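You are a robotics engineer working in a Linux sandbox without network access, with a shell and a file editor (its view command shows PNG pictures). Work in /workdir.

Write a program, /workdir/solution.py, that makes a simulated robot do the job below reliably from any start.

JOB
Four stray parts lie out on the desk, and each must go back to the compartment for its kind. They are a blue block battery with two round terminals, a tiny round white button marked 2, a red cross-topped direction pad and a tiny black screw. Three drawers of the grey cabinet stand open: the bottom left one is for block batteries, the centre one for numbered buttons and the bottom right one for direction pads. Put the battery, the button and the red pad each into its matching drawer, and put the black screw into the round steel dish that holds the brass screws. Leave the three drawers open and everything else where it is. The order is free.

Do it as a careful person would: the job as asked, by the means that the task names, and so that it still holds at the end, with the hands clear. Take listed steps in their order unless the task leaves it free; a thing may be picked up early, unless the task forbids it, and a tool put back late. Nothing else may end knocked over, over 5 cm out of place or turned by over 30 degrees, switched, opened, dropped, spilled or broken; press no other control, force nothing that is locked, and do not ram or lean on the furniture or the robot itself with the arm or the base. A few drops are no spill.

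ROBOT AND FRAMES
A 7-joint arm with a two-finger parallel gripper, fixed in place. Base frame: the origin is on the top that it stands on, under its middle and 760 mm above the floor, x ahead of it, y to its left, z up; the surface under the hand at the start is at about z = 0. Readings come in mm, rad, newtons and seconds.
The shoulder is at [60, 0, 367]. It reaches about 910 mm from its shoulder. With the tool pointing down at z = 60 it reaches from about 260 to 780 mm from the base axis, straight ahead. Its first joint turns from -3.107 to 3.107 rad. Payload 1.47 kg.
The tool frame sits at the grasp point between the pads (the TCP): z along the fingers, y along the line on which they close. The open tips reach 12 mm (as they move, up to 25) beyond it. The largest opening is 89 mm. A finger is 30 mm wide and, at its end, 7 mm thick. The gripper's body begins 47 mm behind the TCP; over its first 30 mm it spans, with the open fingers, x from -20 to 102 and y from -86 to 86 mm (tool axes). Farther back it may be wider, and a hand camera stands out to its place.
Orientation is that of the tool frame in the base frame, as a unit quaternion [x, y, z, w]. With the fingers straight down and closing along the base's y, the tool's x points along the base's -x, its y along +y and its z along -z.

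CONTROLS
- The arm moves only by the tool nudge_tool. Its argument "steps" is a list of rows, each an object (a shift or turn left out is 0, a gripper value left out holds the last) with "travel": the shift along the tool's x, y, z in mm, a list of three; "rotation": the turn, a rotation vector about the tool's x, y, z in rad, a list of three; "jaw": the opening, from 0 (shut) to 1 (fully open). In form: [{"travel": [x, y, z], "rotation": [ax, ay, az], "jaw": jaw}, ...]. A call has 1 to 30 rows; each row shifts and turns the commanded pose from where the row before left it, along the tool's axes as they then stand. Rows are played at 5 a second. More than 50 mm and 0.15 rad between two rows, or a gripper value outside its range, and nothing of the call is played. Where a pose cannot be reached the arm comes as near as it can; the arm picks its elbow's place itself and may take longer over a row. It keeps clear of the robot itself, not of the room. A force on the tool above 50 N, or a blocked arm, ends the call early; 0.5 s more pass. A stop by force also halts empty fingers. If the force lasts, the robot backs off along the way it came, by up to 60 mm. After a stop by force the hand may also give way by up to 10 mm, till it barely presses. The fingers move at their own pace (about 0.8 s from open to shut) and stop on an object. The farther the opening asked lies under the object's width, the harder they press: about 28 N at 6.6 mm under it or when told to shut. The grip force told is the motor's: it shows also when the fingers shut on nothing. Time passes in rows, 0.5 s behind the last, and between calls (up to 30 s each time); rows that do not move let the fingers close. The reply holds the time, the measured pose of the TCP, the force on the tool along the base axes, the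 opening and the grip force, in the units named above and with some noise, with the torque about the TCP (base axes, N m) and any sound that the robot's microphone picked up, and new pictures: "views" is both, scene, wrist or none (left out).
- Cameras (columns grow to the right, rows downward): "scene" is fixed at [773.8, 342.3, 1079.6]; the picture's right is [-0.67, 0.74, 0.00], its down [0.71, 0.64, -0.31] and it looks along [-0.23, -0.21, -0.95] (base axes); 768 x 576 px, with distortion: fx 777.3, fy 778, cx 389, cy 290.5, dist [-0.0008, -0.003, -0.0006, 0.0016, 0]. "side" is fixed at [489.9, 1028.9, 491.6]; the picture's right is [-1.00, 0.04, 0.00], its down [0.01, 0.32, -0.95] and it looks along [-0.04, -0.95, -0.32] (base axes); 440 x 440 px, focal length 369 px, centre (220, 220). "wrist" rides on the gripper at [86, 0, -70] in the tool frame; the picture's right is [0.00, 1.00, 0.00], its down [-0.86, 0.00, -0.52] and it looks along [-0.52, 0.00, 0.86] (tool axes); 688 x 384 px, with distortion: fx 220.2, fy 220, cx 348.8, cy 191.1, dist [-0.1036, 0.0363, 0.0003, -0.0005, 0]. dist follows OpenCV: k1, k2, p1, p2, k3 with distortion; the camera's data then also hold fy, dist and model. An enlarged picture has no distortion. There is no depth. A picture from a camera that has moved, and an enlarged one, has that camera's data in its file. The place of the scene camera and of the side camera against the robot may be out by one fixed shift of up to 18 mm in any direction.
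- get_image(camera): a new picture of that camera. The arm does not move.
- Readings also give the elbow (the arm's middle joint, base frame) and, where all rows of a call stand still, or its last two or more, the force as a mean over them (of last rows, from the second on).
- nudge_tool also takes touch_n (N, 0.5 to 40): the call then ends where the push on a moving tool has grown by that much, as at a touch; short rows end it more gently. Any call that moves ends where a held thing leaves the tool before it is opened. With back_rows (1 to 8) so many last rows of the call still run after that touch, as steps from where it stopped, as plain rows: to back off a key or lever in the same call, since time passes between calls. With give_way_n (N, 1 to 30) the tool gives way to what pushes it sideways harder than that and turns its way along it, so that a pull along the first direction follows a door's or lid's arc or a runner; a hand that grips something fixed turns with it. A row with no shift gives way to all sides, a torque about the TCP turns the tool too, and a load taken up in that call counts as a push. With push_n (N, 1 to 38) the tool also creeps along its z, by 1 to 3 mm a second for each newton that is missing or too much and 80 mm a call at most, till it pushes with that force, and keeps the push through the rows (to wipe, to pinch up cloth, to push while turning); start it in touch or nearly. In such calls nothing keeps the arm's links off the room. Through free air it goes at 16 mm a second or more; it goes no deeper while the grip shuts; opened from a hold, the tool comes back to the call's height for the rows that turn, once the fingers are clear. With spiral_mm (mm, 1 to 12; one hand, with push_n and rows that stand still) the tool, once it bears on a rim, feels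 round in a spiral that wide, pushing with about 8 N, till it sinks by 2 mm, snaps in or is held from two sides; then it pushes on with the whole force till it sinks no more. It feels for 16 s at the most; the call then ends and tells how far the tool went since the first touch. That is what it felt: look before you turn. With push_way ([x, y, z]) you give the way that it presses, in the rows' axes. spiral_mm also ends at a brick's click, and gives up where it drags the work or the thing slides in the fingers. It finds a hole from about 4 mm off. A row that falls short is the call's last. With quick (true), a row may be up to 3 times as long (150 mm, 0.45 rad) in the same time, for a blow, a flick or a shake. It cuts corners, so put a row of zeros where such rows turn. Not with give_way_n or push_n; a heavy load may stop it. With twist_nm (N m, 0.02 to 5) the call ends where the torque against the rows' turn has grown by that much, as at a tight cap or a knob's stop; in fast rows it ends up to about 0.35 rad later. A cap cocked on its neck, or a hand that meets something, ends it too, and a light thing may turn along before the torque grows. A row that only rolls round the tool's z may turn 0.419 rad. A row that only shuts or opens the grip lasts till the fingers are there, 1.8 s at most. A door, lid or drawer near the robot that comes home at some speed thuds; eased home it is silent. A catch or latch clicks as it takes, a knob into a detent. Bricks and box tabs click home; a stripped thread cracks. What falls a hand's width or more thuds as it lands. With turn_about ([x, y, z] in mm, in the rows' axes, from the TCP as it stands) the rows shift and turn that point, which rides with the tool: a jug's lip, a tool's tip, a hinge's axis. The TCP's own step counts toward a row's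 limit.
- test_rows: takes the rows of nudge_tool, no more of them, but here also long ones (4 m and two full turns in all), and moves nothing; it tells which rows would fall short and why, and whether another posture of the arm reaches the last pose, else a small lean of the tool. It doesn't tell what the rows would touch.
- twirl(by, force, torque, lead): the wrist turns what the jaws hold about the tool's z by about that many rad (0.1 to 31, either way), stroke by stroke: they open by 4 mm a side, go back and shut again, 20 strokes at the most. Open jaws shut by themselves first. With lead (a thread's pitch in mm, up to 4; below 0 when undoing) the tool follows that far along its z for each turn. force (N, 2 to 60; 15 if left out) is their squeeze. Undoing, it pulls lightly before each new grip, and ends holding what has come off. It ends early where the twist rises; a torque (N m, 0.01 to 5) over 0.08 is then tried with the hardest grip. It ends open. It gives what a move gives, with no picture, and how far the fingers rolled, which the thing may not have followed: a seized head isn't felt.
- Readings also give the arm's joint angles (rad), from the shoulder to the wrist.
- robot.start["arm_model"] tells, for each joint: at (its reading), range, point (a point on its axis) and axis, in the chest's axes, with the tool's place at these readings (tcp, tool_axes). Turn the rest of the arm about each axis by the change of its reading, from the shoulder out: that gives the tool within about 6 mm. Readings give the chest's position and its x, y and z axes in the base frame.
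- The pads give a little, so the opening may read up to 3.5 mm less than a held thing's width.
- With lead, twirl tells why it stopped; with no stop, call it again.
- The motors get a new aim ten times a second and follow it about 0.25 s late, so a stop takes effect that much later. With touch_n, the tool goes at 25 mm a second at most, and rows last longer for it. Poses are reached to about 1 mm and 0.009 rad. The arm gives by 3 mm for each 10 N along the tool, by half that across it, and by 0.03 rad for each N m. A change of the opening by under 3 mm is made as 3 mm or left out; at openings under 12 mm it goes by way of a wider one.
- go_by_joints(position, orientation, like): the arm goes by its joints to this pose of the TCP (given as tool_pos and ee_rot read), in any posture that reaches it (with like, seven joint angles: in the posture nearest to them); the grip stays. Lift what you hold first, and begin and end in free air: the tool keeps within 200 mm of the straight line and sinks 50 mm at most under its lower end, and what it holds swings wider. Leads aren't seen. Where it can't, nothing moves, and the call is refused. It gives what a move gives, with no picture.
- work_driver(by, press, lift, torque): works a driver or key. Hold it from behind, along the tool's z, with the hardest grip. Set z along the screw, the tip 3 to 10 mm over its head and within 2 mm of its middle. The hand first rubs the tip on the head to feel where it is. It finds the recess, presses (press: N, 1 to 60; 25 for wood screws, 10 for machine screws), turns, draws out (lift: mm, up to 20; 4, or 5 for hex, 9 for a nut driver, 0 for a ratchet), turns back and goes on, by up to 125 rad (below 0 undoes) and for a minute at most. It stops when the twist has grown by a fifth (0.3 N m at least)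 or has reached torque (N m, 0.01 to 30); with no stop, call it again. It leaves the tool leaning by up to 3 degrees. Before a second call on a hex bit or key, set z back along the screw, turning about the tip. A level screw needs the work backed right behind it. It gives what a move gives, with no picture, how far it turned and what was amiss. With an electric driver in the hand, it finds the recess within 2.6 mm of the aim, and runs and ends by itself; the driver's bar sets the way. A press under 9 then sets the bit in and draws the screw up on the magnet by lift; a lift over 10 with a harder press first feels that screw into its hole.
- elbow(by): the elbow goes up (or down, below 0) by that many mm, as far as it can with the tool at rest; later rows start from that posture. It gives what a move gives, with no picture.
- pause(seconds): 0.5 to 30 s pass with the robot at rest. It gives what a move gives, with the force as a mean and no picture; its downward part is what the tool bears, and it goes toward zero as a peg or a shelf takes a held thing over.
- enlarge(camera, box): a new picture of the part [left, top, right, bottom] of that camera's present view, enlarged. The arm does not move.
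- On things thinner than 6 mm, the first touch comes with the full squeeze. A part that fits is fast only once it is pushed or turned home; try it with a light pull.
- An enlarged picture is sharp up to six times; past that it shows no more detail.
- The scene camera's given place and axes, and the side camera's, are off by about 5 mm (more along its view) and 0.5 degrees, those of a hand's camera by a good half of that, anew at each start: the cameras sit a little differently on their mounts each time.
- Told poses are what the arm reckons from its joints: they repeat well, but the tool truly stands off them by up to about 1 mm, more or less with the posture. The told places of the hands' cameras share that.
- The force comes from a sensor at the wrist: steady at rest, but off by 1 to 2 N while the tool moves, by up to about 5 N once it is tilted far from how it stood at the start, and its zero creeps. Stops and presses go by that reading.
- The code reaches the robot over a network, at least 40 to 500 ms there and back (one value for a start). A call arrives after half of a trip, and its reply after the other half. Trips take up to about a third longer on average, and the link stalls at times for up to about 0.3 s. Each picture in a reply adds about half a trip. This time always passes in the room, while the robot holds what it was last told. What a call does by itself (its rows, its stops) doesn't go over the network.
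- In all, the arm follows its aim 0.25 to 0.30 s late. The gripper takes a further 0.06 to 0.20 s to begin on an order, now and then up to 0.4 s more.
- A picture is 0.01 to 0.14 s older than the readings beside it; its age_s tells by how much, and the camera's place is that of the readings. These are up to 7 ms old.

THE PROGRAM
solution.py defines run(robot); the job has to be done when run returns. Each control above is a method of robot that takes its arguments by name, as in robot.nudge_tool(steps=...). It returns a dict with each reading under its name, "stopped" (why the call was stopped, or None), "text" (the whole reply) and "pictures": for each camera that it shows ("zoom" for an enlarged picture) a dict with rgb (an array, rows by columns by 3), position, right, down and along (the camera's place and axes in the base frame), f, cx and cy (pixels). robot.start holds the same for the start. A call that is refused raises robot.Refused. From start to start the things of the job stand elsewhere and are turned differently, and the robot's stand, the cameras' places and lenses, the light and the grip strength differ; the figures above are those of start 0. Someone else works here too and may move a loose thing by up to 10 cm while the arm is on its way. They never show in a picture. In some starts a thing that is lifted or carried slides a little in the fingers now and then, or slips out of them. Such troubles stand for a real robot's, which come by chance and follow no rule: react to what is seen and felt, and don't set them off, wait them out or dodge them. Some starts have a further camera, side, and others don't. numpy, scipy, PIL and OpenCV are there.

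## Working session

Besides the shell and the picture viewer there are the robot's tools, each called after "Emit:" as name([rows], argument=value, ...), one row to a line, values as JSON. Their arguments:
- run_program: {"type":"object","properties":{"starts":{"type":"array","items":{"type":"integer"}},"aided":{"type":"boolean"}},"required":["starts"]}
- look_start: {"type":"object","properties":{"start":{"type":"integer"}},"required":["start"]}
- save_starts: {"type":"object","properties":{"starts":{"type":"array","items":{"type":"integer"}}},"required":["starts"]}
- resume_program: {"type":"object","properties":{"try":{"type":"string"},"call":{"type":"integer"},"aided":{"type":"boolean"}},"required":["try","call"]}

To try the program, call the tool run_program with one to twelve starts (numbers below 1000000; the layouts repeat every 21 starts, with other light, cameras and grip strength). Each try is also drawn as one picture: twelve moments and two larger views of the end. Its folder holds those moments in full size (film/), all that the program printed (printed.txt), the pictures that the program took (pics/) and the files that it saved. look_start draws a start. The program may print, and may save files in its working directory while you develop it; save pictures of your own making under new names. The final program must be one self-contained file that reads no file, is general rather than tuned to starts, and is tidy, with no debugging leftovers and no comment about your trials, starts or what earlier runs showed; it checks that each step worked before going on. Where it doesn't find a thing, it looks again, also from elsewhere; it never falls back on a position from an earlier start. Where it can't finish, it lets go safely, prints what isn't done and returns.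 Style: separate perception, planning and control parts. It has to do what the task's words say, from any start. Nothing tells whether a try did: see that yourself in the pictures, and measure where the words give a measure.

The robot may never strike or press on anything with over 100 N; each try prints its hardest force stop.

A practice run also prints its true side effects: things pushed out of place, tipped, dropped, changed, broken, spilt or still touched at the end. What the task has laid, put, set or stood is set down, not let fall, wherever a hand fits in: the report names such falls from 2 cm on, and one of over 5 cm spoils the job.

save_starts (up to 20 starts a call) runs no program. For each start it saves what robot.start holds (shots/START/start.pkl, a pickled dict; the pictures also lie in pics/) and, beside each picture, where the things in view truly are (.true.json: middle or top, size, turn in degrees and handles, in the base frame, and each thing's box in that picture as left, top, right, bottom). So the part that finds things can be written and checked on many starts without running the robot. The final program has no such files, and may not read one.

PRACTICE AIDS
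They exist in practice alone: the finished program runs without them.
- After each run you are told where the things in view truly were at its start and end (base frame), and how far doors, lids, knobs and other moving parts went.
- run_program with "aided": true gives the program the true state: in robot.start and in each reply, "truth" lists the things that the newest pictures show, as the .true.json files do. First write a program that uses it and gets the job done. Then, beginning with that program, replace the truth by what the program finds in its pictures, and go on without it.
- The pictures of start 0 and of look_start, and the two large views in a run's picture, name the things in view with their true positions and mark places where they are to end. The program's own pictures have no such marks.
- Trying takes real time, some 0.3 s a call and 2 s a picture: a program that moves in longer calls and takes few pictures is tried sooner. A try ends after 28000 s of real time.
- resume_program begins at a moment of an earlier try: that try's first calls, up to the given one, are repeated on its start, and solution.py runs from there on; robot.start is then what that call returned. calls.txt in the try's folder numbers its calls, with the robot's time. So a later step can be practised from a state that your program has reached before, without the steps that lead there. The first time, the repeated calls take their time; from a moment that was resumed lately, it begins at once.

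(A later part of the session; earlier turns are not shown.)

```bash
cd /workdir && cat src/e_job.py
```

```text
# ======================================================================================================
# The job
# ======================================================================================================

# Patches of the desk to look over, as (x, y) in the cabinet's frame: where work goes on, then all around.
NEAR_PATCHES = [(390, -70), (180, -70), (170, 170), (170, 410), (390, 410), (390, 170)]
FAR_PATCHES = [(380, 640), (150, 640), (0, 330), (280, 290), (280, 50), (540, 50), (290, -200), (60, -270)]
PATCH_HALF = (125.0, 140.0)
ATTEMPTS = 6


def square(centre, half, height=0.0):
    """Corners and middle of a level square, optionally also at a height above it."""
    offsets = np.r_[CORNER_SIGNS * [half, half, 0.5] + [0, 0, 0.5], [[0, 0, 0]]]
    return np.unique(centre + offsets * [1, 1, height], axis=0)


class Job:
    def __init__(self, robot):
        self.hand, self.arm = Hand(robot), ArmModel(robot.start)
        self.first_views = [View(picture) for picture in robot.start["pictures"].values()]
        self.cabinet = self.white = self.desk = None
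        self.cabinet_views, self.calibrated = [], False
        self.sightings = {kind: [] for kind in PART_SIZE}
        self.dish_sightings = []
        self.last_seen = {}
        self.left = list(PART_SIZE)

    # ---- Getting about -------------------------------------------------------------------------------

    def room(self, target=None, without=(), hollow=None):
        """The room as it is known now; the part `target` and the discs `without` do not count as obstacles."""
        others = [self.sightings[kind][0] for kind in self.left
                  if self.sightings[kind] and (target is None or kind != target.kind)]
        if target is not None:
            without = [*without, (target.centre, target.radius + 5 + target.size[2] / 6)]
        return Room(self.arm, self.cabinet, (self.desk.clutter(others, without),), hollow)

    def go_to_any(self, goals, room):
        """Go to the first of some stances that the arm can get to, and tell whether there was one."""
        for goal in goals[:5]:
            for route in islice(plan_routes(room, self.hand.stance, goal, self.hand.opening), 3):
                if self.hand.can_follow(route.stances):
                    self.hand.follow(route.stances)
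                    return True
        return False

    def travel(self, goals, room):
        if self.hand.is_contorted:
            self.straighten()
        if not self.go_to_any(goals, room):
            self.straighten()
            if not self.go_to_any(goals, room):
                raise Trouble("no clear way leads there")

    def straighten(self):
        """Bring the arm into its plain posture. That swings the hand, so it is done high over the open desk."""
        hand, shoulder = self.hand, self.arm.shoulder * [1, 1, 0]
        towards = self.cabinet.to_base([290, 0, 0]) - shoulder
        bearing = np.arctan2(towards[1], towards[0])
        home = np.r_[shoulder + 380 * heading(bearing) + 390 * UP, bearing, 0.0, 0.0]
        azimuths = (hand.stance[3], *(bearing + np.array([0.0, 1.3, -1.3])))
        if not self.go_to_any([np.r_[home[:3], azimuth, 0.0, 0.0] for azimuth in azimuths], self.room()):
            self.rise()
            hand.move(np.r_[hand.stance[:2], home[2], hand.stance[3:]])
        hand.jump(home, [bearing, -0.4, 0.0, 2.1, 0.0, 1.4, 0.0])

    def rise(self):
        """Get out of any tight place, to where the fingers may open."""
        ways, _ = escapes(self.room(), self.hand.stance, self.hand.opening, None, EMPTY_MARGINS + (22, 0, 0, 0))
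        if len(ways):
            self.hand.follow(without_repeats(ways[0]), GENTLE)

    def face(self, bearing):
        """Look out in a direction from close by the robot, where nothing else can stand."""
        shoulder = self.arm.shoulder * [1, 1, 0]
        offset = self.hand.stance[:3] - shoulder
        present = np.arctan2(offset[1], offset[0])
        if self.hand.stance[2] > 340 and np.hypot(*offset[:2]) > 330:
            self.hand.move(np.r_[shoulder + 310 * heading(present) + self.hand.stance[2] * UP, self.hand.stance[3:]])
        for angle in np.linspace(present, bearing, int(abs(bearing - present) / 1.0) + 2)[1:]:
            stance = np.r_[shoulder + 385 * heading(angle) + 310 * UP, angle + np.pi + 0.4, 0.0, -0.55]
            self.hand.jump(stance, [angle, -0.7, 0.0, 2.3, 0.0, 0.6, 2.7])

    # ---- Finding things ------------------------------------------------------------------------------

    def look(self, targets):
        view = self.hand.look(targets)
        self.desk.add(view)
        return view

    def look_at(self, targets, eye, leeway=40.0, hollow=None, frame=None):
        """Bring the camera to where it sees the targets from near `eye`, and take a picture of them or of `frame`."""
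        room = self.room(hollow=hollow)
        self.travel(plan_looks(room, self.hand.lens, self.hand.stance, targets, eye, self.hand.opening, leeway), room)
        return self.look(targets if frame is None else frame)

    def find_cabinet(self):
        """Turn to where the first pictures suggest the cabinet is, and on round until it shows."""
        guess, _ = guess_cabinet(self.first_views, cell=6.0)
        likely = np.arctan2(guess.origin[1], guess.origin[0])
        bearings = np.clip(wrap(likely + np.array([0.0, 0.9, -0.9, 1.8, -1.8, 2.7, -2.7, 0.45, -0.45])), -2.7, 2.7)
        for bearing in [bearings[0], *sorted(bearings[1:], key=abs)]:
            self.face(bearing)
            guess, _ = guess_cabinet([self.hand.look()], cell=5.0)
            view = self.hand.look(guess.to_base(box_corners(box((-45, 95), (-190, 190), (0, 200)))))
            guess, labels = guess_cabinet([view], guess.origin, 320.0, 2.0, guess.yaw + np.radians(np.arange(-9, 10)))
            cabinet, edges = fit_cabinet([view], guess, (9.0, 6.0, 4.0, 3.0))
            if labels > 3.0 and edges > 0.5:
                self.cabinet, self.white = cabinet, measure_white(view, cabinet)
                self.desk = DeskMap(cabinet, self.white)
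                return
        raise Trouble("the cabinet was not found")

    def calibrate(self):
        """Measure how the camera sits on the hand, once its fingers show against a bright ground."""
        if not self.calibrated:
            error, share = measure_mount_error([self.hand.look_at_fingers()])
            if share > 0.8:
                self.hand.mount_error[:], self.calibrated = error, True

    def refit_cabinet(self, view):
        cabinet, edges = fit_cabinet([*self.cabinet_views, view], self.cabinet)
        if edges < 0.35:
            raise Trouble("the open drawers do not show where they were expected")
        self.cabinet = cabinet
        self.cabinet_views = [*self.cabinet_views[-8:], view]

    def note_sightings(self, view, near):
        """Keep, the likeliest first, whatever in a picture may be one of the stray parts or the dish."""
        for kind in self.left:
            known = sorted(find_parts(view, kind, self.white, self.cabinet, near) + self.sightings[kind],
                           key=lambda part: -part.quality)
            self.sightings[kind] = [part for rank, part in enumerate(known)
                                    if all(np.linalg.norm(part.centre - other.centre) > 20 for other in known[:rank])]
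        if "screw" in self.left:
            self.dish_sightings = sorted(find_dishes(view, self.cabinet, near, 450.0) + self.dish_sightings,
                                         key=lambda sighting: -sighting[0])

    def look_over(self, patch, height):
        corners = self.cabinet.to_base(np.r_[patch, 0.0] + np.unique(CORNER_SIGNS * [*PATCH_HALF, 0], axis=0))
        middle = corners.mean(0)
        view = self.look_at(np.r_[corners, [middle]], middle + height * UP, 70.0)
        self.calibrate()
        self.note_sightings(view, middle)
        return view

    def front_view(self):
        """A low view of the drawers, which also shows the nook under the centre one."""
        targets = self.cabinet.to_base([(75, y, z) for y in (-175, 175) for z in (0, 80)]
                                       + [(75, 0, 155), (-20, 0, 0), (-20, 0, 45), (140, 0, 0)])
        return self.look_at(targets, self.cabinet.to_base([300, 0, 175]))

    def survey(self, patches, height):
        """Look over patches of the desk and into the nook, yielding each picture."""
        for patch in patches:
            try:
                if patch == "nook":
                    view = self.front_view()
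                    self.note_sightings(view, self.cabinet.to_base([50, 0, 0]))
                else:
                    view = self.look_over(patch, height)
            except Trouble as trouble:
                print(f"could not look everywhere: {trouble}")
            else:
                yield view

    def searches(self, name):
        """Look for a thing in ever more places, giving the caller a turn before and after each picture."""
        yield
        patches = NEAR_PATCHES + ["nook"] + FAR_PATCHES
        if name in self.last_seen:
            x, y, _ = self.cabinet.to_local(self.last_seen[name])
            patches[:6] = sorted(NEAR_PATCHES, key=lambda patch: np.hypot(patch[0] - x, patch[1] - y))
            patches[:0] = [(max(x, 150), y)] + ["nook"] * bool(x < 220 and abs(y) < 200)
        yield from self.survey(patches, 330.0)

    def best_match(self, view, expected, place, least_quality=0.5):
        """The likeliest part of the expected kind in a picture; what lies in the dish is not a stray."""
        for part in find_parts(view, expected.kind, self.white, self.cabinet, expected.centre):
            in_dish = place.name == "dish" and np.linalg.norm((part.centre - place.centre)[:2]) < DISH_RADIUS
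            if part.quality > least_quality and not in_dish:
                return part
        return None

    def inspect(self, sighting, place):
        """Look closely at a sighting, or around it if nothing lies there; gives the part or None."""
        for _ in range(2):
            foot, eye = sighting.centre * [1, 1, 0], sighting.centre + 190 * UP
            if self.cabinet.overhangs(foot):
                eye = self.cabinet.to_base([230, self.cabinet.to_local(foot)[1] / 2, 150])
            frame = square(foot, 25 + 1.5 * sighting.radius, sighting.size[2])
            view = self.look_at(square(foot, sighting.radius, sighting.size[2]), eye, frame=frame)
            found = self.best_match(view, sighting, place)
            if found is not None:
                return found
            sighting = self.best_match(self.look(square(foot, 125.0)), sighting, place, 0.6)
            if sighting is None:
                break
        return None

    def locate(self, kind, place):
        """The stray part of a kind, freshly measured from close by."""
        refuted = []
        for _ in self.searches(kind):
            while self.sightings[kind]:
                sighting = self.sightings[kind][0]
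                if all(np.linalg.norm(sighting.centre - spot) > 12 for spot in refuted):
                    refuted.append(sighting.centre)
                    self.last_seen.setdefault(kind, sighting.centre)
                    try:
                        part = self.inspect(sighting, place)
                    except Trouble as trouble:
                        print(f"could not look everywhere: {trouble}")
                        part = None
                    if part is not None:
                        self.sightings[kind][0], self.last_seen[kind] = part, part.centre
                        return part
                self.sightings[kind].pop(0)
        raise Trouble("it was not found")

    def examine_drawer(self, kind):
        """Look into a part's drawer; gives it as a place."""
        drawer = DRAWER_OF[kind]
        low, high = self.cabinet.inside(drawer)
        corners = box_corners(np.array([low + [20, 8, 0], high - [8, 8, 0]]))
        targets = self.cabinet.to_base(corners[corners[:, 2] < low[2] + 1])
        eye = self.cabinet.to_base([30, (low[1] + high[1]) / 2, low[2] + 250])
        frame = self.cabinet.to_base(box_corners(np.array([low - [0, 12, 0], high + [26, 12, 0]])))
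        view = self.look_at(targets, eye, hollow=drawer, frame=frame)
        self.refit_cabinet(view)
        return drawer_place(view, self.cabinet, kind, self.hand.stance, frame)

    def inspect_dish(self, guess):
        """Look closely at what may be the dish with the brass screws, or around it; gives it as a place or None."""
        for _ in range(2):
            frame = square(guess, DISH_RADIUS + 22)
            view = self.look_at(square(guess, DISH_FLOOR_RADIUS), guess + 210 * UP, frame=frame)
            for quality, centre in find_dishes(view, self.cabinet, guess, 100.0):
                if quality > 0.5 and np.linalg.norm(centre - guess) < 20 and brass_area(view, self.white, centre) > 12:
                    self.dish_sightings.insert(0, (np.inf, centre))
                    return dish_place(view, centre, self.hand.stance, frame)
            nearby = find_dishes(self.look(square(guess, 160.0)), self.cabinet, guess, 220.0)
            if not nearby:
                break
            guess = nearby[0][1]
        return None

    def examine_dish(self):
        """Find the dish and look into it; gives it as a place."""
        refuted = []
        for _ in self.searches("dish"):
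            while self.dish_sightings:
                _, guess = self.dish_sightings.pop(0)
                if all(np.linalg.norm(guess - spot) > 25 for spot in refuted):
                    refuted.append(guess)
                    self.last_seen.setdefault("dish", guess)
                    try:
                        place = self.inspect_dish(guess)
                    except Trouble as trouble:
                        print(f"could not look everywhere: {trouble}")
                        place = None
                    if place is not None:
                        return place
        raise Trouble("the dish was not found")

    # ---- Handling parts ------------------------------------------------------------------------------

    def plan_transfer(self, part, place):
        """A release, the route to hover over its grasp and the route that carries the part; None if out of reach."""
        if self.hand.is_contorted:
            self.straighten()
        grasps = plan_grasps(self.room(part), part, self.hand.stance)
        room = self.room()
        loaded = self.room(part, [(place.centre, DISH_RADIUS + 12)] if place.name == "dish" else [], place.drawer)
        loaded = replace(loaded, clutter=(*loaded.clutter, place.contents))
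        for release in plan_releases(room, place, grasps)[:8]:
            grasp = release.grasp
            carries = list(islice(plan_routes(loaded, grasp.stance, release.stance, grasp.release_opening, grasp.load), 2))
            approaches = plan_routes(room, self.hand.stance, grasp.hover, grasp.opening) if carries else []
            for approach, carry in product(islice(approaches, 2), carries):
                if self.hand.can_follow(approach.stances, carry.stances):
                    return release, approach, carry
        return None

    def still_there(self, part, place):
        """From the hover: the shift of the part since it was measured, or None if it has been moved."""
        view = self.look(square(part.centre * [1, 1, 0], 18 + 1.5 * part.radius, part.size[2]))
        seen = self.best_match(view, part, place, 0.3)
        if view.sees(part.corners(), self.cabinet).mean() < 0.6:
            return np.zeros(3)
        if seen is None:
            return None
        self.sightings[part.kind][0] = seen
        turned = 0.0 if part.is_round else abs(wrap(2 * (seen.yaw - part.yaw))) / 2
        shift = seen.centre - part.centre
        return shift if np.linalg.norm(shift) < 5.0 and turned < 0.25 and seen.size == part.size else None

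    def close_in(self, grasp, shift):
        """From the hover, feel the way down to a part and grip it; a screw is taken with the tips on the desk."""
        hand, on_desk = self.hand, TIP_HEIGHT[grasp.part.kind] == 0
        goal = hand.aligned(shifted(grasp.stance, shift))[0]
        hover, along = hand.stance, attitude(goal)[:, 2]
        try:
            if hand.move(shifted(goal, -7 * along), CAUTIOUS, touch=4.0):
                raise Trouble("the fingers met something on the way down")
            touched = hand.move(shifted(goal, 3.0 * on_desk * along), CREEPING, touch=2.5)
            if (touched and hand.stance[2] > goal[2] + 2.5) or (on_desk and not touched):
                raise Trouble("the fingers did not get down beside it")
            hand.grip(grasp.width)
        except Trouble:
            if hand.grip_force > 5:
                hand.open(grasp.opening)
            hand.move(hover, GENTLE)
            raise

    def carry(self, release, route, place):
        """Take the held part along a route and set it down; if that fails, bring it back to where it lay."""
        hand, grasp = self.hand, release.grasp
        way_out, way_in = np.split(hand.aligned(route.stances), [len(route.way_out)])
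        way_out[:, :3] += hand.stance[:3] - way_out[0, :3]
        trail = [hand.stance]
        try:
            for goal in (*way_out[1:], way_in[0]):
                hand.move(goal, GENTLE)
                trail.append(goal)
            if place.name == "dish" and not self.dish_in_place(place):
                raise Trouble("the dish has been moved")
            for goal in way_in[1:]:
                if hand.move(goal, CAUTIOUS, touch=5.0):
                    if np.linalg.norm(hand.stance[:3] - way_in[-1, :3]) + release.fall > LONGEST_FALL + 4:
                        raise Trouble("the hand met something on the way in")
                    break
                trail.append(goal)
            else:
                hand.move(shifted(way_in[-1], -release.sink * UP), CREEPING, touch=2.5)
        except Dropped:
            raise
        except Trouble:
            for goal in trail[:0:-1]:
                hand.move(goal, GENTLE)
            self.set_back(grasp, trail[0])
            raise
        hand.open(grasp.release_opening)
        for goal in way_in[::-1]:
            hand.move(goal, GENTLE)

    def set_back(self, grasp, stance):
        self.hand.move(shifted(stance, 8 * UP), GENTLE)
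        self.hand.move(shifted(stance, -2 * UP), CREEPING, touch=2.5)
        self.hand.open(grasp.opening)
        self.hand.move(shifted(stance, -HOVER * attitude(stance)[:, 2]), GENTLE)

    def dish_in_place(self, place):
        dishes = find_dishes(self.look(square(place.centre, DISH_RADIUS + 22)), self.cabinet, place.centre, 100.0)
        return bool(dishes) and np.linalg.norm((dishes[0][1] - place.centre)[:2]) < 10

    def transfer(self, kind, place):
        """Find a part and take it to a place; tells whether a way was found to do so."""
        for _ in range(4):
            part = self.locate(kind, place)
            plan = self.plan_transfer(part, place)
            if plan is None:
                return False
            release, approach, route = plan
            self.hand.open(release.grasp.opening)
            self.hand.follow(approach.stances)
            shift = self.still_there(part, place)
            if shift is not None:
                break
            self.free_hand()
        else:
            raise Trouble("it never lay where it had just been seen")
        self.close_in(release.grasp, shift)
        self.desk.forget(part)
        try:
            self.carry(release, route, place)
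        except Dropped as trouble:
            print(f"{kind}: {trouble}")
        centre = release.grasp.load.posed(self.hand.stance)[0]
        self.last_seen[kind], self.sightings[kind] = centre, []
        if place.name == "desk":
            self.sightings[kind] = [replace(part, centre=np.r_[centre[:2], part.centre[2]])]
        self.free_hand()
        return True

    def free_hand(self):
        """Lower whatever is still held until it touches, get out into the open and spread the fingers."""
        hand = self.hand
        if hand.held_width is not None:
            opening, hand.held_width = hand.opening + 8, None
            hand.move(np.r_[hand.stance[:2], 20.0, hand.stance[3:]], CAUTIOUS, touch=3.0)
            hand.open(opening)
        if hand.opening < MAX_OPENING - 5:
            self.rise()
            hand.open(MAX_OPENING)

    def has_arrived(self, kind, place):
        """Look into a place again from the same stance, for something that was not there before."""
        self.travel([place.snapshot.stance], self.room(hollow=place.drawer))
        area = newcomer_area(place, self.look(place.snapshot.frame))
        return area > 0.25 * PART_SIZE[kind][0] * PART_SIZE[kind][1]

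    # ---- A part under the centre drawer --------------------------------------------------------------

    def slide_drawer(self, pushed_in):
        """Slide the centre drawer by its handle until it is pushed in so far, and look where it ended."""
        hand, outward, travel = self.hand, self.cabinet.outward, pushed_in - self.cabinet.pushed_in
        self.free_hand()
        grips = plan_handle_grips(self.room(), travel)
        self.travel([shifted(grip, 45 * outward) for grip in grips], self.room())
        try:
            hand.move(shifted(hand.stance, -45 * outward), CAUTIOUS, touch=3.0)
            hand.grip(2 * HANDLE_HALF, give_way_n=4.0)
            hand.move(shifted(hand.stance, -travel * outward), CAUTIOUS, give_way_n=6.0)
        except Trouble as trouble:
            print(f"centre drawer: {trouble}")
        hand.open(MAX_OPENING)
        hand.move(shifted(hand.stance, 45 * outward), GENTLE)
        self.cabinet.pushed_in = min(self.cabinet.pushed_in, pushed_in)
        self.cabinet.pushed_in = measure_push(self.front_view(), self.cabinet)
        if abs(self.cabinet.pushed_in) < 6:
            self.cabinet.pushed_in = 0.0

    def reopen_drawer(self):
        for _ in range(3):
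            if self.cabinet.pushed_in > 0:
                self.slide_drawer(0.0)

    def bring_into_the_open(self, kind):
        """Move a part that is hard to get at onto the bare desk, sliding the centre drawer aside if need be."""
        part = self.sightings[kind][0]
        place = open_place(self.room(part).clutter[0], self.cabinet)
        if not self.cabinet.overhangs(part.centre):
            self.transfer(kind, place)
            return
        try:
            depth = DRAWER_FRONT + HANDLE_DEPTH - self.cabinet.to_local(part.centre)[0]
            for pushed_in in sorted({min(depth + 45.0, 108.0), 108.0}):
                self.slide_drawer(pushed_in)
                if self.transfer(kind, place):
                    return
        finally:
            self.reopen_drawer()

    # ---- The whole job -------------------------------------------------------------------------------

    def put_away(self, kind):
        """One attempt at a part; tells whether it now lies in its place."""
        self.free_hand()
        self.reopen_drawer()
        place = self.examine_drawer(kind) if kind in DRAWER_OF else self.examine_dish()
        if not self.transfer(kind, place):
            print(f"{kind}: it cannot be carried straight from where it lies")
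            self.bring_into_the_open(kind)
            return False
        return self.has_arrived(kind, place)

    def do(self):
        self.find_cabinet()
        *self.cabinet_views, last_view = self.survey(NEAR_PATCHES + ["nook"], 380.0)
        self.refit_cabinet(last_view)
        for kind in list(self.left):
            for _ in range(ATTEMPTS):
                try:
                    if self.put_away(kind):
                        self.left.remove(kind)
                        print(f"{kind}: put away")
                        break
                except Trouble as trouble:
                    print(f"{kind}: {trouble}")
        self.free_hand()
        self.reopen_drawer()


def run(robot):
    job = Job(robot)
    try:
        job.do()
    except Trouble as trouble:
        print(f"stopped: {trouble}")
    undone = job.left + ["centre drawer is not fully open"] * bool(job.cabinet and job.cabinet.pushed_in > 0)
    print("not done: " + ", ".join(undone) if undone else "all four parts are put away")
```

```bash
cd /workdir && sed -n 1,330p src/b_perception.py
```

```text
# ======================================================================================================
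# Perception
# ======================================================================================================

class View:
    """A picture with its camera. For the hand's camera, `tool` is the TCP, its axes and the opening."""

    def __init__(self, picture, tool=None, mount_error=np.zeros(3)):
        self.rgb = picture["rgb"]
        self.axes = np.array([picture["right"], picture["down"], picture["along"]], float).T
        self.told_position = np.array(picture["position"], float)
        self.focal = np.array([picture["f"], picture.get("fy") or picture["f"]], float)
        self.centre = np.array([picture["cx"], picture["cy"]], float)
        self.distortion = picture.get("dist")
        self.tool = tool
        self.mount_error = mount_error

    @property
    def position(self):
        return self.told_position + (0.0 if self.tool is None else self.tool[1] @ self.mount_error)

    @property
    def size(self):
        return np.array(self.rgb.shape[1::-1])

    def project(self, points):
        """Pixels of points; those behind or far beside the camera come out far outside the picture."""
        local = (np.asarray(points, float) - self.position) @ self.axes
        flat = local[..., :2] / np.maximum(local[..., 2:], 1e-3)
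        square = np.minimum((flat ** 2).sum(-1, keepdims=True), 9.0)
        if self.distortion is not None:
            flat = flat * (1 + self.distortion[0] * square + self.distortion[1] * square ** 2)
        return np.where(local[..., 2:] > 1.0, np.clip(flat * self.focal + self.centre, -1e4, 1e4), -1e4)

    def on_level(self, pixels, height):
        """Where the rays of pixels of an undistorted picture meet a level plane."""
        rays = self.rays(pixels)
        return self.position + rays * (height - self.position[2]) / np.minimum(rays[..., 2:], -1e-3)

    def mm_per_pixel(self, points):
        return (np.asarray(points) - self.position) @ self.axes[:, 2] / self.focal[0]

    def sample(self, image, points, border=0.0):
        """Values of an image of this view at a grid of points."""
        pixels = self.project(points).astype(np.float32)
        return cv2.remap(image, pixels[..., 0], pixels[..., 1], cv2.INTER_LINEAR, borderValue=(border,) * 3)

    def logs(self, blur=0.8, white=1.0, black=10):
        """Logarithms of the three colours, whose differences depend little on the amount of light."""
        return np.log(cv2.GaussianBlur((self.rgb / white).astype(np.float32), (0, 0), blur) + black)

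    def rays(self, pixels):
        """Directions through pixels of an undistorted picture, scaled to unit depth."""
        flat = (np.asarray(pixels, float) - self.centre) / self.focal
        return np.concatenate([flat, np.ones_like(flat[..., :1])], axis=-1) @ self.axes.T

    def outline(self, corner_sets):
        """Mask of the pixels that convex bodies cover."""
        mask = np.zeros(self.rgb.shape[:2], np.uint8)
        for corners in corner_sets:
            ahead = corners[(corners - self.position) @ self.axes[:, 2] > 5]
            if len(ahead) >= 3:
                cv2.fillConvexPoly(mask, cv2.convexHull((self.project(ahead) * 8).astype(np.int32)), 1, shift=3)
        return mask > 0

    def hand_mask(self):
        if self.tool is None:
            return np.zeros(self.rgb.shape[:2], bool)
        tcp, axes, opening = self.tool
        boxes = hand_boxes(opening)[:13] + np.array([[-2.0], [2.0]])
        return self.outline(box_corners(boxes) @ axes.T + tcp)

    def sees(self, points, cabinet=None, hollow=None):
        """Which points lie in the picture and are hidden neither by the hand nor by the cabinet."""
        pixels = self.project(points).round().astype(int)
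        seen = ((pixels >= 2) & (pixels < self.size - 2)).all(-1)
        pixels = np.clip(pixels, 0, self.size - 1)
        seen &= ~self.hand_mask()[pixels[..., 1], pixels[..., 0]]
        if cabinet is not None:
            seen &= ~sight_blocked(cabinet.to_local(self.position), cabinet.to_local(points),
                                   cabinet.boxes(hollow) + np.array([[0.8], [-0.8]]))
        return seen


def sight_blocked(eyes, points, boxes):
    """Whether the lines from eyes to points pass through any of the axis-aligned boxes."""
    inverse = 1 / np.where(np.abs(points - eyes) < 1e-6, 1e-6, points - eyes)
    blocked = np.zeros(inverse.shape[:-1], bool)
    for low, high in boxes:
        first, second = (low - eyes) * inverse, (high - eyes) * inverse
        enter, leave = np.minimum(first, second).max(-1), np.maximum(first, second).min(-1)
        blocked |= (enter < leave) & (enter < 1) & (leave > 0)
    return blocked


class Raster:
    """A square grid on a level plane; rows run along y and columns along x."""

    def __init__(self, centre, half_width, cell):
        self.cell = cell
        self.count = int(2 * half_width / cell) + 1
        self.corner = np.asarray(centre, float)[:2] - half_width

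    def points(self, height):
        x, y = np.meshgrid(*(start + self.cell * np.arange(self.count) for start in self.corner))
        return np.stack([x, y, np.full_like(x, height)], axis=-1)

    def index(self, points):
        cells = np.clip(((points[..., :2] - self.corner) / self.cell + 0.5).astype(int), 0, self.count - 1)
        return cells[..., 1], cells[..., 0]


def disc(radius):
    size = 2 * max(int(round(radius)), 0) + 1
    return cv2.getStructuringElement(cv2.MORPH_ELLIPSE, (size, size))


def morph(mask, operation, radius):
    return cv2.morphologyEx(mask.astype(np.uint8), operation, disc(radius)) > 0


def local_background(logs, pixels):
    """Median of a log image over windows about `pixels` wide."""
    shrink = max(pixels / 31, 1.0)
    small = cv2.resize(logs, None, fx=1 / shrink, fy=1 / shrink, interpolation=cv2.INTER_AREA)
    coded = np.clip((small - 2.2) * 72 + 0.5, 0, 255).astype(np.uint8)
    median = cv2.medianBlur(coded, int(pixels / shrink) | 1).astype(np.float32) / 72 + 2.2
    return cv2.resize(median, logs.shape[1::-1], interpolation=cv2.INTER_LINEAR)


def sample_lines(lines, spacing):
    """Points along line segments, with their directions."""
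    points, directions = [], []
    for start, end in np.array(lines, float):
        count = max(int(np.linalg.norm(end - start) / spacing), 3)
        points.append(np.linspace(start, end, count))
        directions.append(np.tile(unit(end - start), (count, 1)))
    return np.concatenate(points), np.concatenate(directions)


def fit_edges(views, model, start, spread, reaches, visible):
    """Move a model's edges onto the edges of pictures.

    model(view, parameters) gives points on its edges and their directions, visible(view, points,
    parameters) tells which of them to use, and `reaches` are the distances searched in successive
    rounds. Returns the parameters and the share of the visible points that found an edge.
    """
    start = np.array(start, float)
    parameters, images = start, [view.logs() for view in views]
    for reach in reaches:
        matches, tried = [], 0
        for view, image in zip(views, images):
            points, directions = model(view, parameters)
            used = np.flatnonzero(visible(view, points, parameters))
            pixels, scale = view.project(points[used]), view.mm_per_pixel(points[used])
            normals = unit(view.project(points[used] + directions[used]) - pixels)[:, ::-1] * [-1, 1]
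            offsets = np.linspace(-1, 1, 41) * np.maximum(reach / scale, 2.0)[:, None]
            sides = [pixels[:, None] + (offsets + side)[..., None] * normals[:, None] for side in (-0.8, 0.8)]
            before, after = ([map_coordinates(image[..., c], [s[..., 1], s[..., 0]], order=1, mode="nearest")
                              for c in range(3)] for s in sides)
            step = np.linalg.norm(np.array(after) - before, axis=0)
            best = (step * np.exp(-0.7 * np.linspace(-1, 1, 41) ** 2)).argmax(1)
            rows = np.arange(len(used))
            found = (step[rows, best] > 0.08) & (best > 1) & (best < 39)
            targets = pixels + offsets[rows, best, None] * normals
            matches.append((view, used[found], targets[found], normals[found] * scale[found, None]))
            tried += len(used)

        def misses(values):
            return np.concatenate([((view.project(model(view, values)[0][used]) - targets) * normals).sum(1)
                                   for view, used, targets, normals in matches])

        parameters = least_squares(lambda values: np.r_[misses(values), (values - start) / spread], parameters,
                                   loss="cauchy", f_scale=reach / 4, x_scale=spread).x
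    return parameters, (np.abs(misses(parameters)) < 0.5 * reaches[-1]).sum() / max(tried, 30)


def measure_mount_error(views):
    """Offset of the hand's camera from its told place, in tool axes, from the outline of the fingers."""
    def model(view, error):
        tcp, axes, opening = view.tool
        half, tip, lines = opening / 2, fingertip(opening), []
        for side in (-1, 1):
            lines += [[(x, side * (half + y), tip + z) for x, y, z in line] for line in FINGER_OUTLINE]
        points, directions = sample_lines(lines, 1.5)
        return (points - error + view.mount_error) @ axes.T + tcp, directions @ axes.T

    def visible(view, points, _):
        return ((view.project(points) > 8) & (view.project(points) < view.size - 8)).all(-1)

    def darkness(error):
        """Contrast between a fringe just outside the outline and one just inside it."""
        total = 0.0
        for view, image in zip(views, images):
            points, directions = model(view, error)
            pixels = view.project(points)
            normals = unit(view.project(points + directions) - pixels)[:, ::-1] * [-1, 1]
            normals *= np.repeat([-1, 1], len(points) // 2)[:, None] * 0.8 / view.mm_per_pixel(points)[:, None]
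            outer, inner = (map_coordinates(image, (pixels + side * normals).T[::-1], order=1, mode="nearest")
                            for side in (1, -1))
            total += np.clip(outer - inner, -0.6, 0.6).sum()
        return total

    images = [view.logs(2.0).mean(-1) for view in views]
    coarse = max((np.array(error) for error in product(np.arange(-6, 6.1, 1.5), repeat=3)), key=darkness)
    return fit_edges(views, model, coarse, np.full(3, 3.0), (1.5, 1.0, 0.7), visible)


def guess_cabinet(views, around=np.zeros(3), half_width=1000.0, cell=4.0, yaws=np.radians(np.arange(0, 360, 3))):
    """The cabinet pose that best explains the yellow drawer labels, and how many labels support it."""
    raster, probe = Raster(around, half_width, cell), Cabinet(np.zeros(3), 0.0)
    rows = []
    for row in range(3):
        grid, evidence = raster.points(LABEL_HEIGHT + row * ROW_PITCH), 0.0
        for view in views:
            red, green, blue = np.moveaxis(view.logs(), -1, 0)
            yellow = view.sample(green - blue - np.abs(red - green), grid)
            yellow = cv2.GaussianBlur(yellow, (0, 0), 4.0 / cell)
            yellow = cv2.morphologyEx(yellow, cv2.MORPH_TOPHAT, np.ones((int(70 / cell),) * 2, np.uint8))
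            evidence = np.maximum(evidence, np.tanh(np.maximum(yellow - 0.03, 0) / 0.12))
        rows.append(evidence)
    best = (-np.inf, None)
    for yaw in yaws:
        score = 0.0
        for drawer in product((-1, 0, 1), (0, 1, 2)):
            for aside, weight in ((-17, 0.5), (17, 0.5), (-48, -0.4), (48, -0.4)):
                shift = yaw_matrix(yaw)[:2, :2] @ [probe.front(drawer), drawer[0] * DRAWER_PITCH + aside]
                score = score + weight * np.roll(rows[drawer[1]], -np.round(shift / cell).astype(int), (1, 0))
        origins = raster.points(0.0)
        score[origins @ heading(yaw) > -150] = -np.inf
        peak = np.unravel_index(score.argmax(), score.shape)
        best = max(best, (score[peak], Cabinet(origins[peak], yaw)), key=lambda item: item[0])
    return best[1], best[0]


def drawer_lines(cabinet, drawer, depth=100.0):
    """The edges of an open drawer: its front's foot and sides, its rim back to a depth, and its handle's lip."""
    y, z, front = drawer[0] * DRAWER_PITCH, drawer[1] * ROW_PITCH, cabinet.front(drawer)
    foot, rim, lip = z + DRAWER_BOTTOM, z + DRAWER_RIM, front + HANDLE_DEPTH
    lines = [[(front, y - 45, foot), (front, y + 45, foot)], [(front - 2, y - 45, rim), (front - 2, y + 45, rim)],
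             [(lip, y - 28, z + HANDLE_HEIGHT), (lip, y + 28, z + HANDLE_HEIGHT)]]
    for side in (-1, 1):
        edge, wall = y + side * DRAWER_HALF, y + side * (DRAWER_HALF - 1)
        lines.append([(front - 2, edge, foot + 5), (front - 2, edge, rim - 5)])
        lines.append([(max(front - depth, CABINET_FRONT + 2), wall, rim), (front - 7, wall, rim)])
    return lines


def fit_cabinet(views, guess, reaches=(6.0, 4.0, 2.5, 2.0)):
    """Refine a cabinet pose on the edges of its open drawers; also gives the share of edges found.

    What error is left in the place and the aim of the hand's camera is fitted along with it.
    """
    points, directions = sample_lines(sum((drawer_lines(guess, d) for d in DRAWER_OF.values()), []), 5.0)

    def posed(values):
        return replace(guess, origin=np.r_[values[:2], 0.0], yaw=values[2])

    def model(view, values):
        shift, turn = values[3:].reshape(2, 3) @ view.tool[1].T
        edges = posed(values).to_base(points) - shift
        return edges - np.cross(turn, edges - view.position), directions @ posed(values).axes.T

    def visible(view, _, values):
        return view.sees(posed(values).to_base(points), posed(values))

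    start, spread = np.r_[guess.origin[:2], guess.yaw, np.zeros(6)], np.r_[10, 10, 0.06, [0.3] * 3, [0.001] * 3]
    values, share = fit_edges(views, model, start, spread, reaches, visible)
    return posed(values), share


def measure_push(view, cabinet):
    """How far the centre drawer has been pushed in: where its front's outline lies best on a picture's edges."""
    logs, pushes, scores = view.logs(1.0), np.arange(-6.0, 121.0), []
    for push in pushes:
        moved = replace(cabinet, pushed_in=push)
        front, handle = moved.front(CENTRE_DRAWER), ROW_PITCH + HANDLE_HEIGHT
        ends = [[(front + 2, y, handle), (front + HANDLE_DEPTH, y, handle)] for y in (-HANDLE_HALF, HANDLE_HALF)]
        points, directions = sample_lines(drawer_lines(moved, CENTRE_DRAWER, 25.0) + ends, 2.0)
        points, directions = moved.to_base(points), directions @ moved.axes.T
        across = 1.5 * unit(np.cross(directions, points - view.position))
        before, after = view.sample(logs, np.array([points - across, points + across]))
        steps = np.tanh(np.linalg.norm(after - before, axis=1) / 0.25)[view.sees(points, moved)]
        scores.append(steps.sum() / max(len(steps), 0.4 * len(points)))
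    return float(pushes[np.argmax(scores)])


def measure_white(view, cabinet):
    """The colour of the light, from the grey fronts of the open drawers."""
    spots = cabinet.to_base([(DRAWER_FRONT, column * DRAWER_PITCH + y, row * ROW_PITCH + z)
                             for column, row in DRAWER_OF.values() for y in range(-44, 45, 4) for z in (60, 64, 68)])
    colours = view.sample(view.rgb, spots[None])[0][view.sees(spots, cabinet)] + 1.0
    return np.median(colours / colours[:, 1:2], axis=0)


def warmth_and_hue(view, white):
    """For each pixel, how far its colour lies from blue towards orange, and from yellow towards red."""
    red, green, blue = np.moveaxis(view.logs(1.2, white, 3), -1, 0)
    return red - blue, red - 2 * green + blue


def wood_mask(view, white):
    """Pixels with the desk's hue, be they shaded or paled by a sheen."""
    warmth, hue = warmth_and_hue(view, white)
    light = view.logs(1.2).mean(-1)
    return (warmth > 0.18) & (warmth < 0.95) & (hue > -0.1) & (hue < 0.15) & (light > np.median(light) - 1.3)


def is_blue(logs):
    return (logs[..., 2] - logs[..., 0] > 0.42) & (logs[..., 2] - logs[..., 1] > 0.28)


def part_mask(view, logs, kind, scale):
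    """Pixels with the colour of a kind of part; `scale` is mm per pixel."""
    red, green, blue = np.moveaxis(logs, -1, 0)
    if kind == "battery":
        mask = morph(is_blue(logs), cv2.MORPH_OPEN, 0.5 / scale)
    elif kind == "pad":
        mask = red - green > 0.62
    else:
        contrast = logs - local_background(logs, (45 if kind == "button" else 22) / scale)
        if kind == "button":
            mask = (contrast[..., 2] - contrast[..., 0] > 0.14) & (contrast[..., 2] > 0.03) & (red - blue < 0.3)
        else:
            mask = contrast.mean(-1) < np.interp(scale, (0.3, 1.0), (-0.7, -0.35))
    gap = {"battery": 4.0, "pad": 0.0, "button": 1.5, "screw": 0.7}[kind]
    return morph(mask, cv2.MORPH_CLOSE, gap / scale) & ~view.hand_mask()


def blobs(mask, smallest, largest):
```

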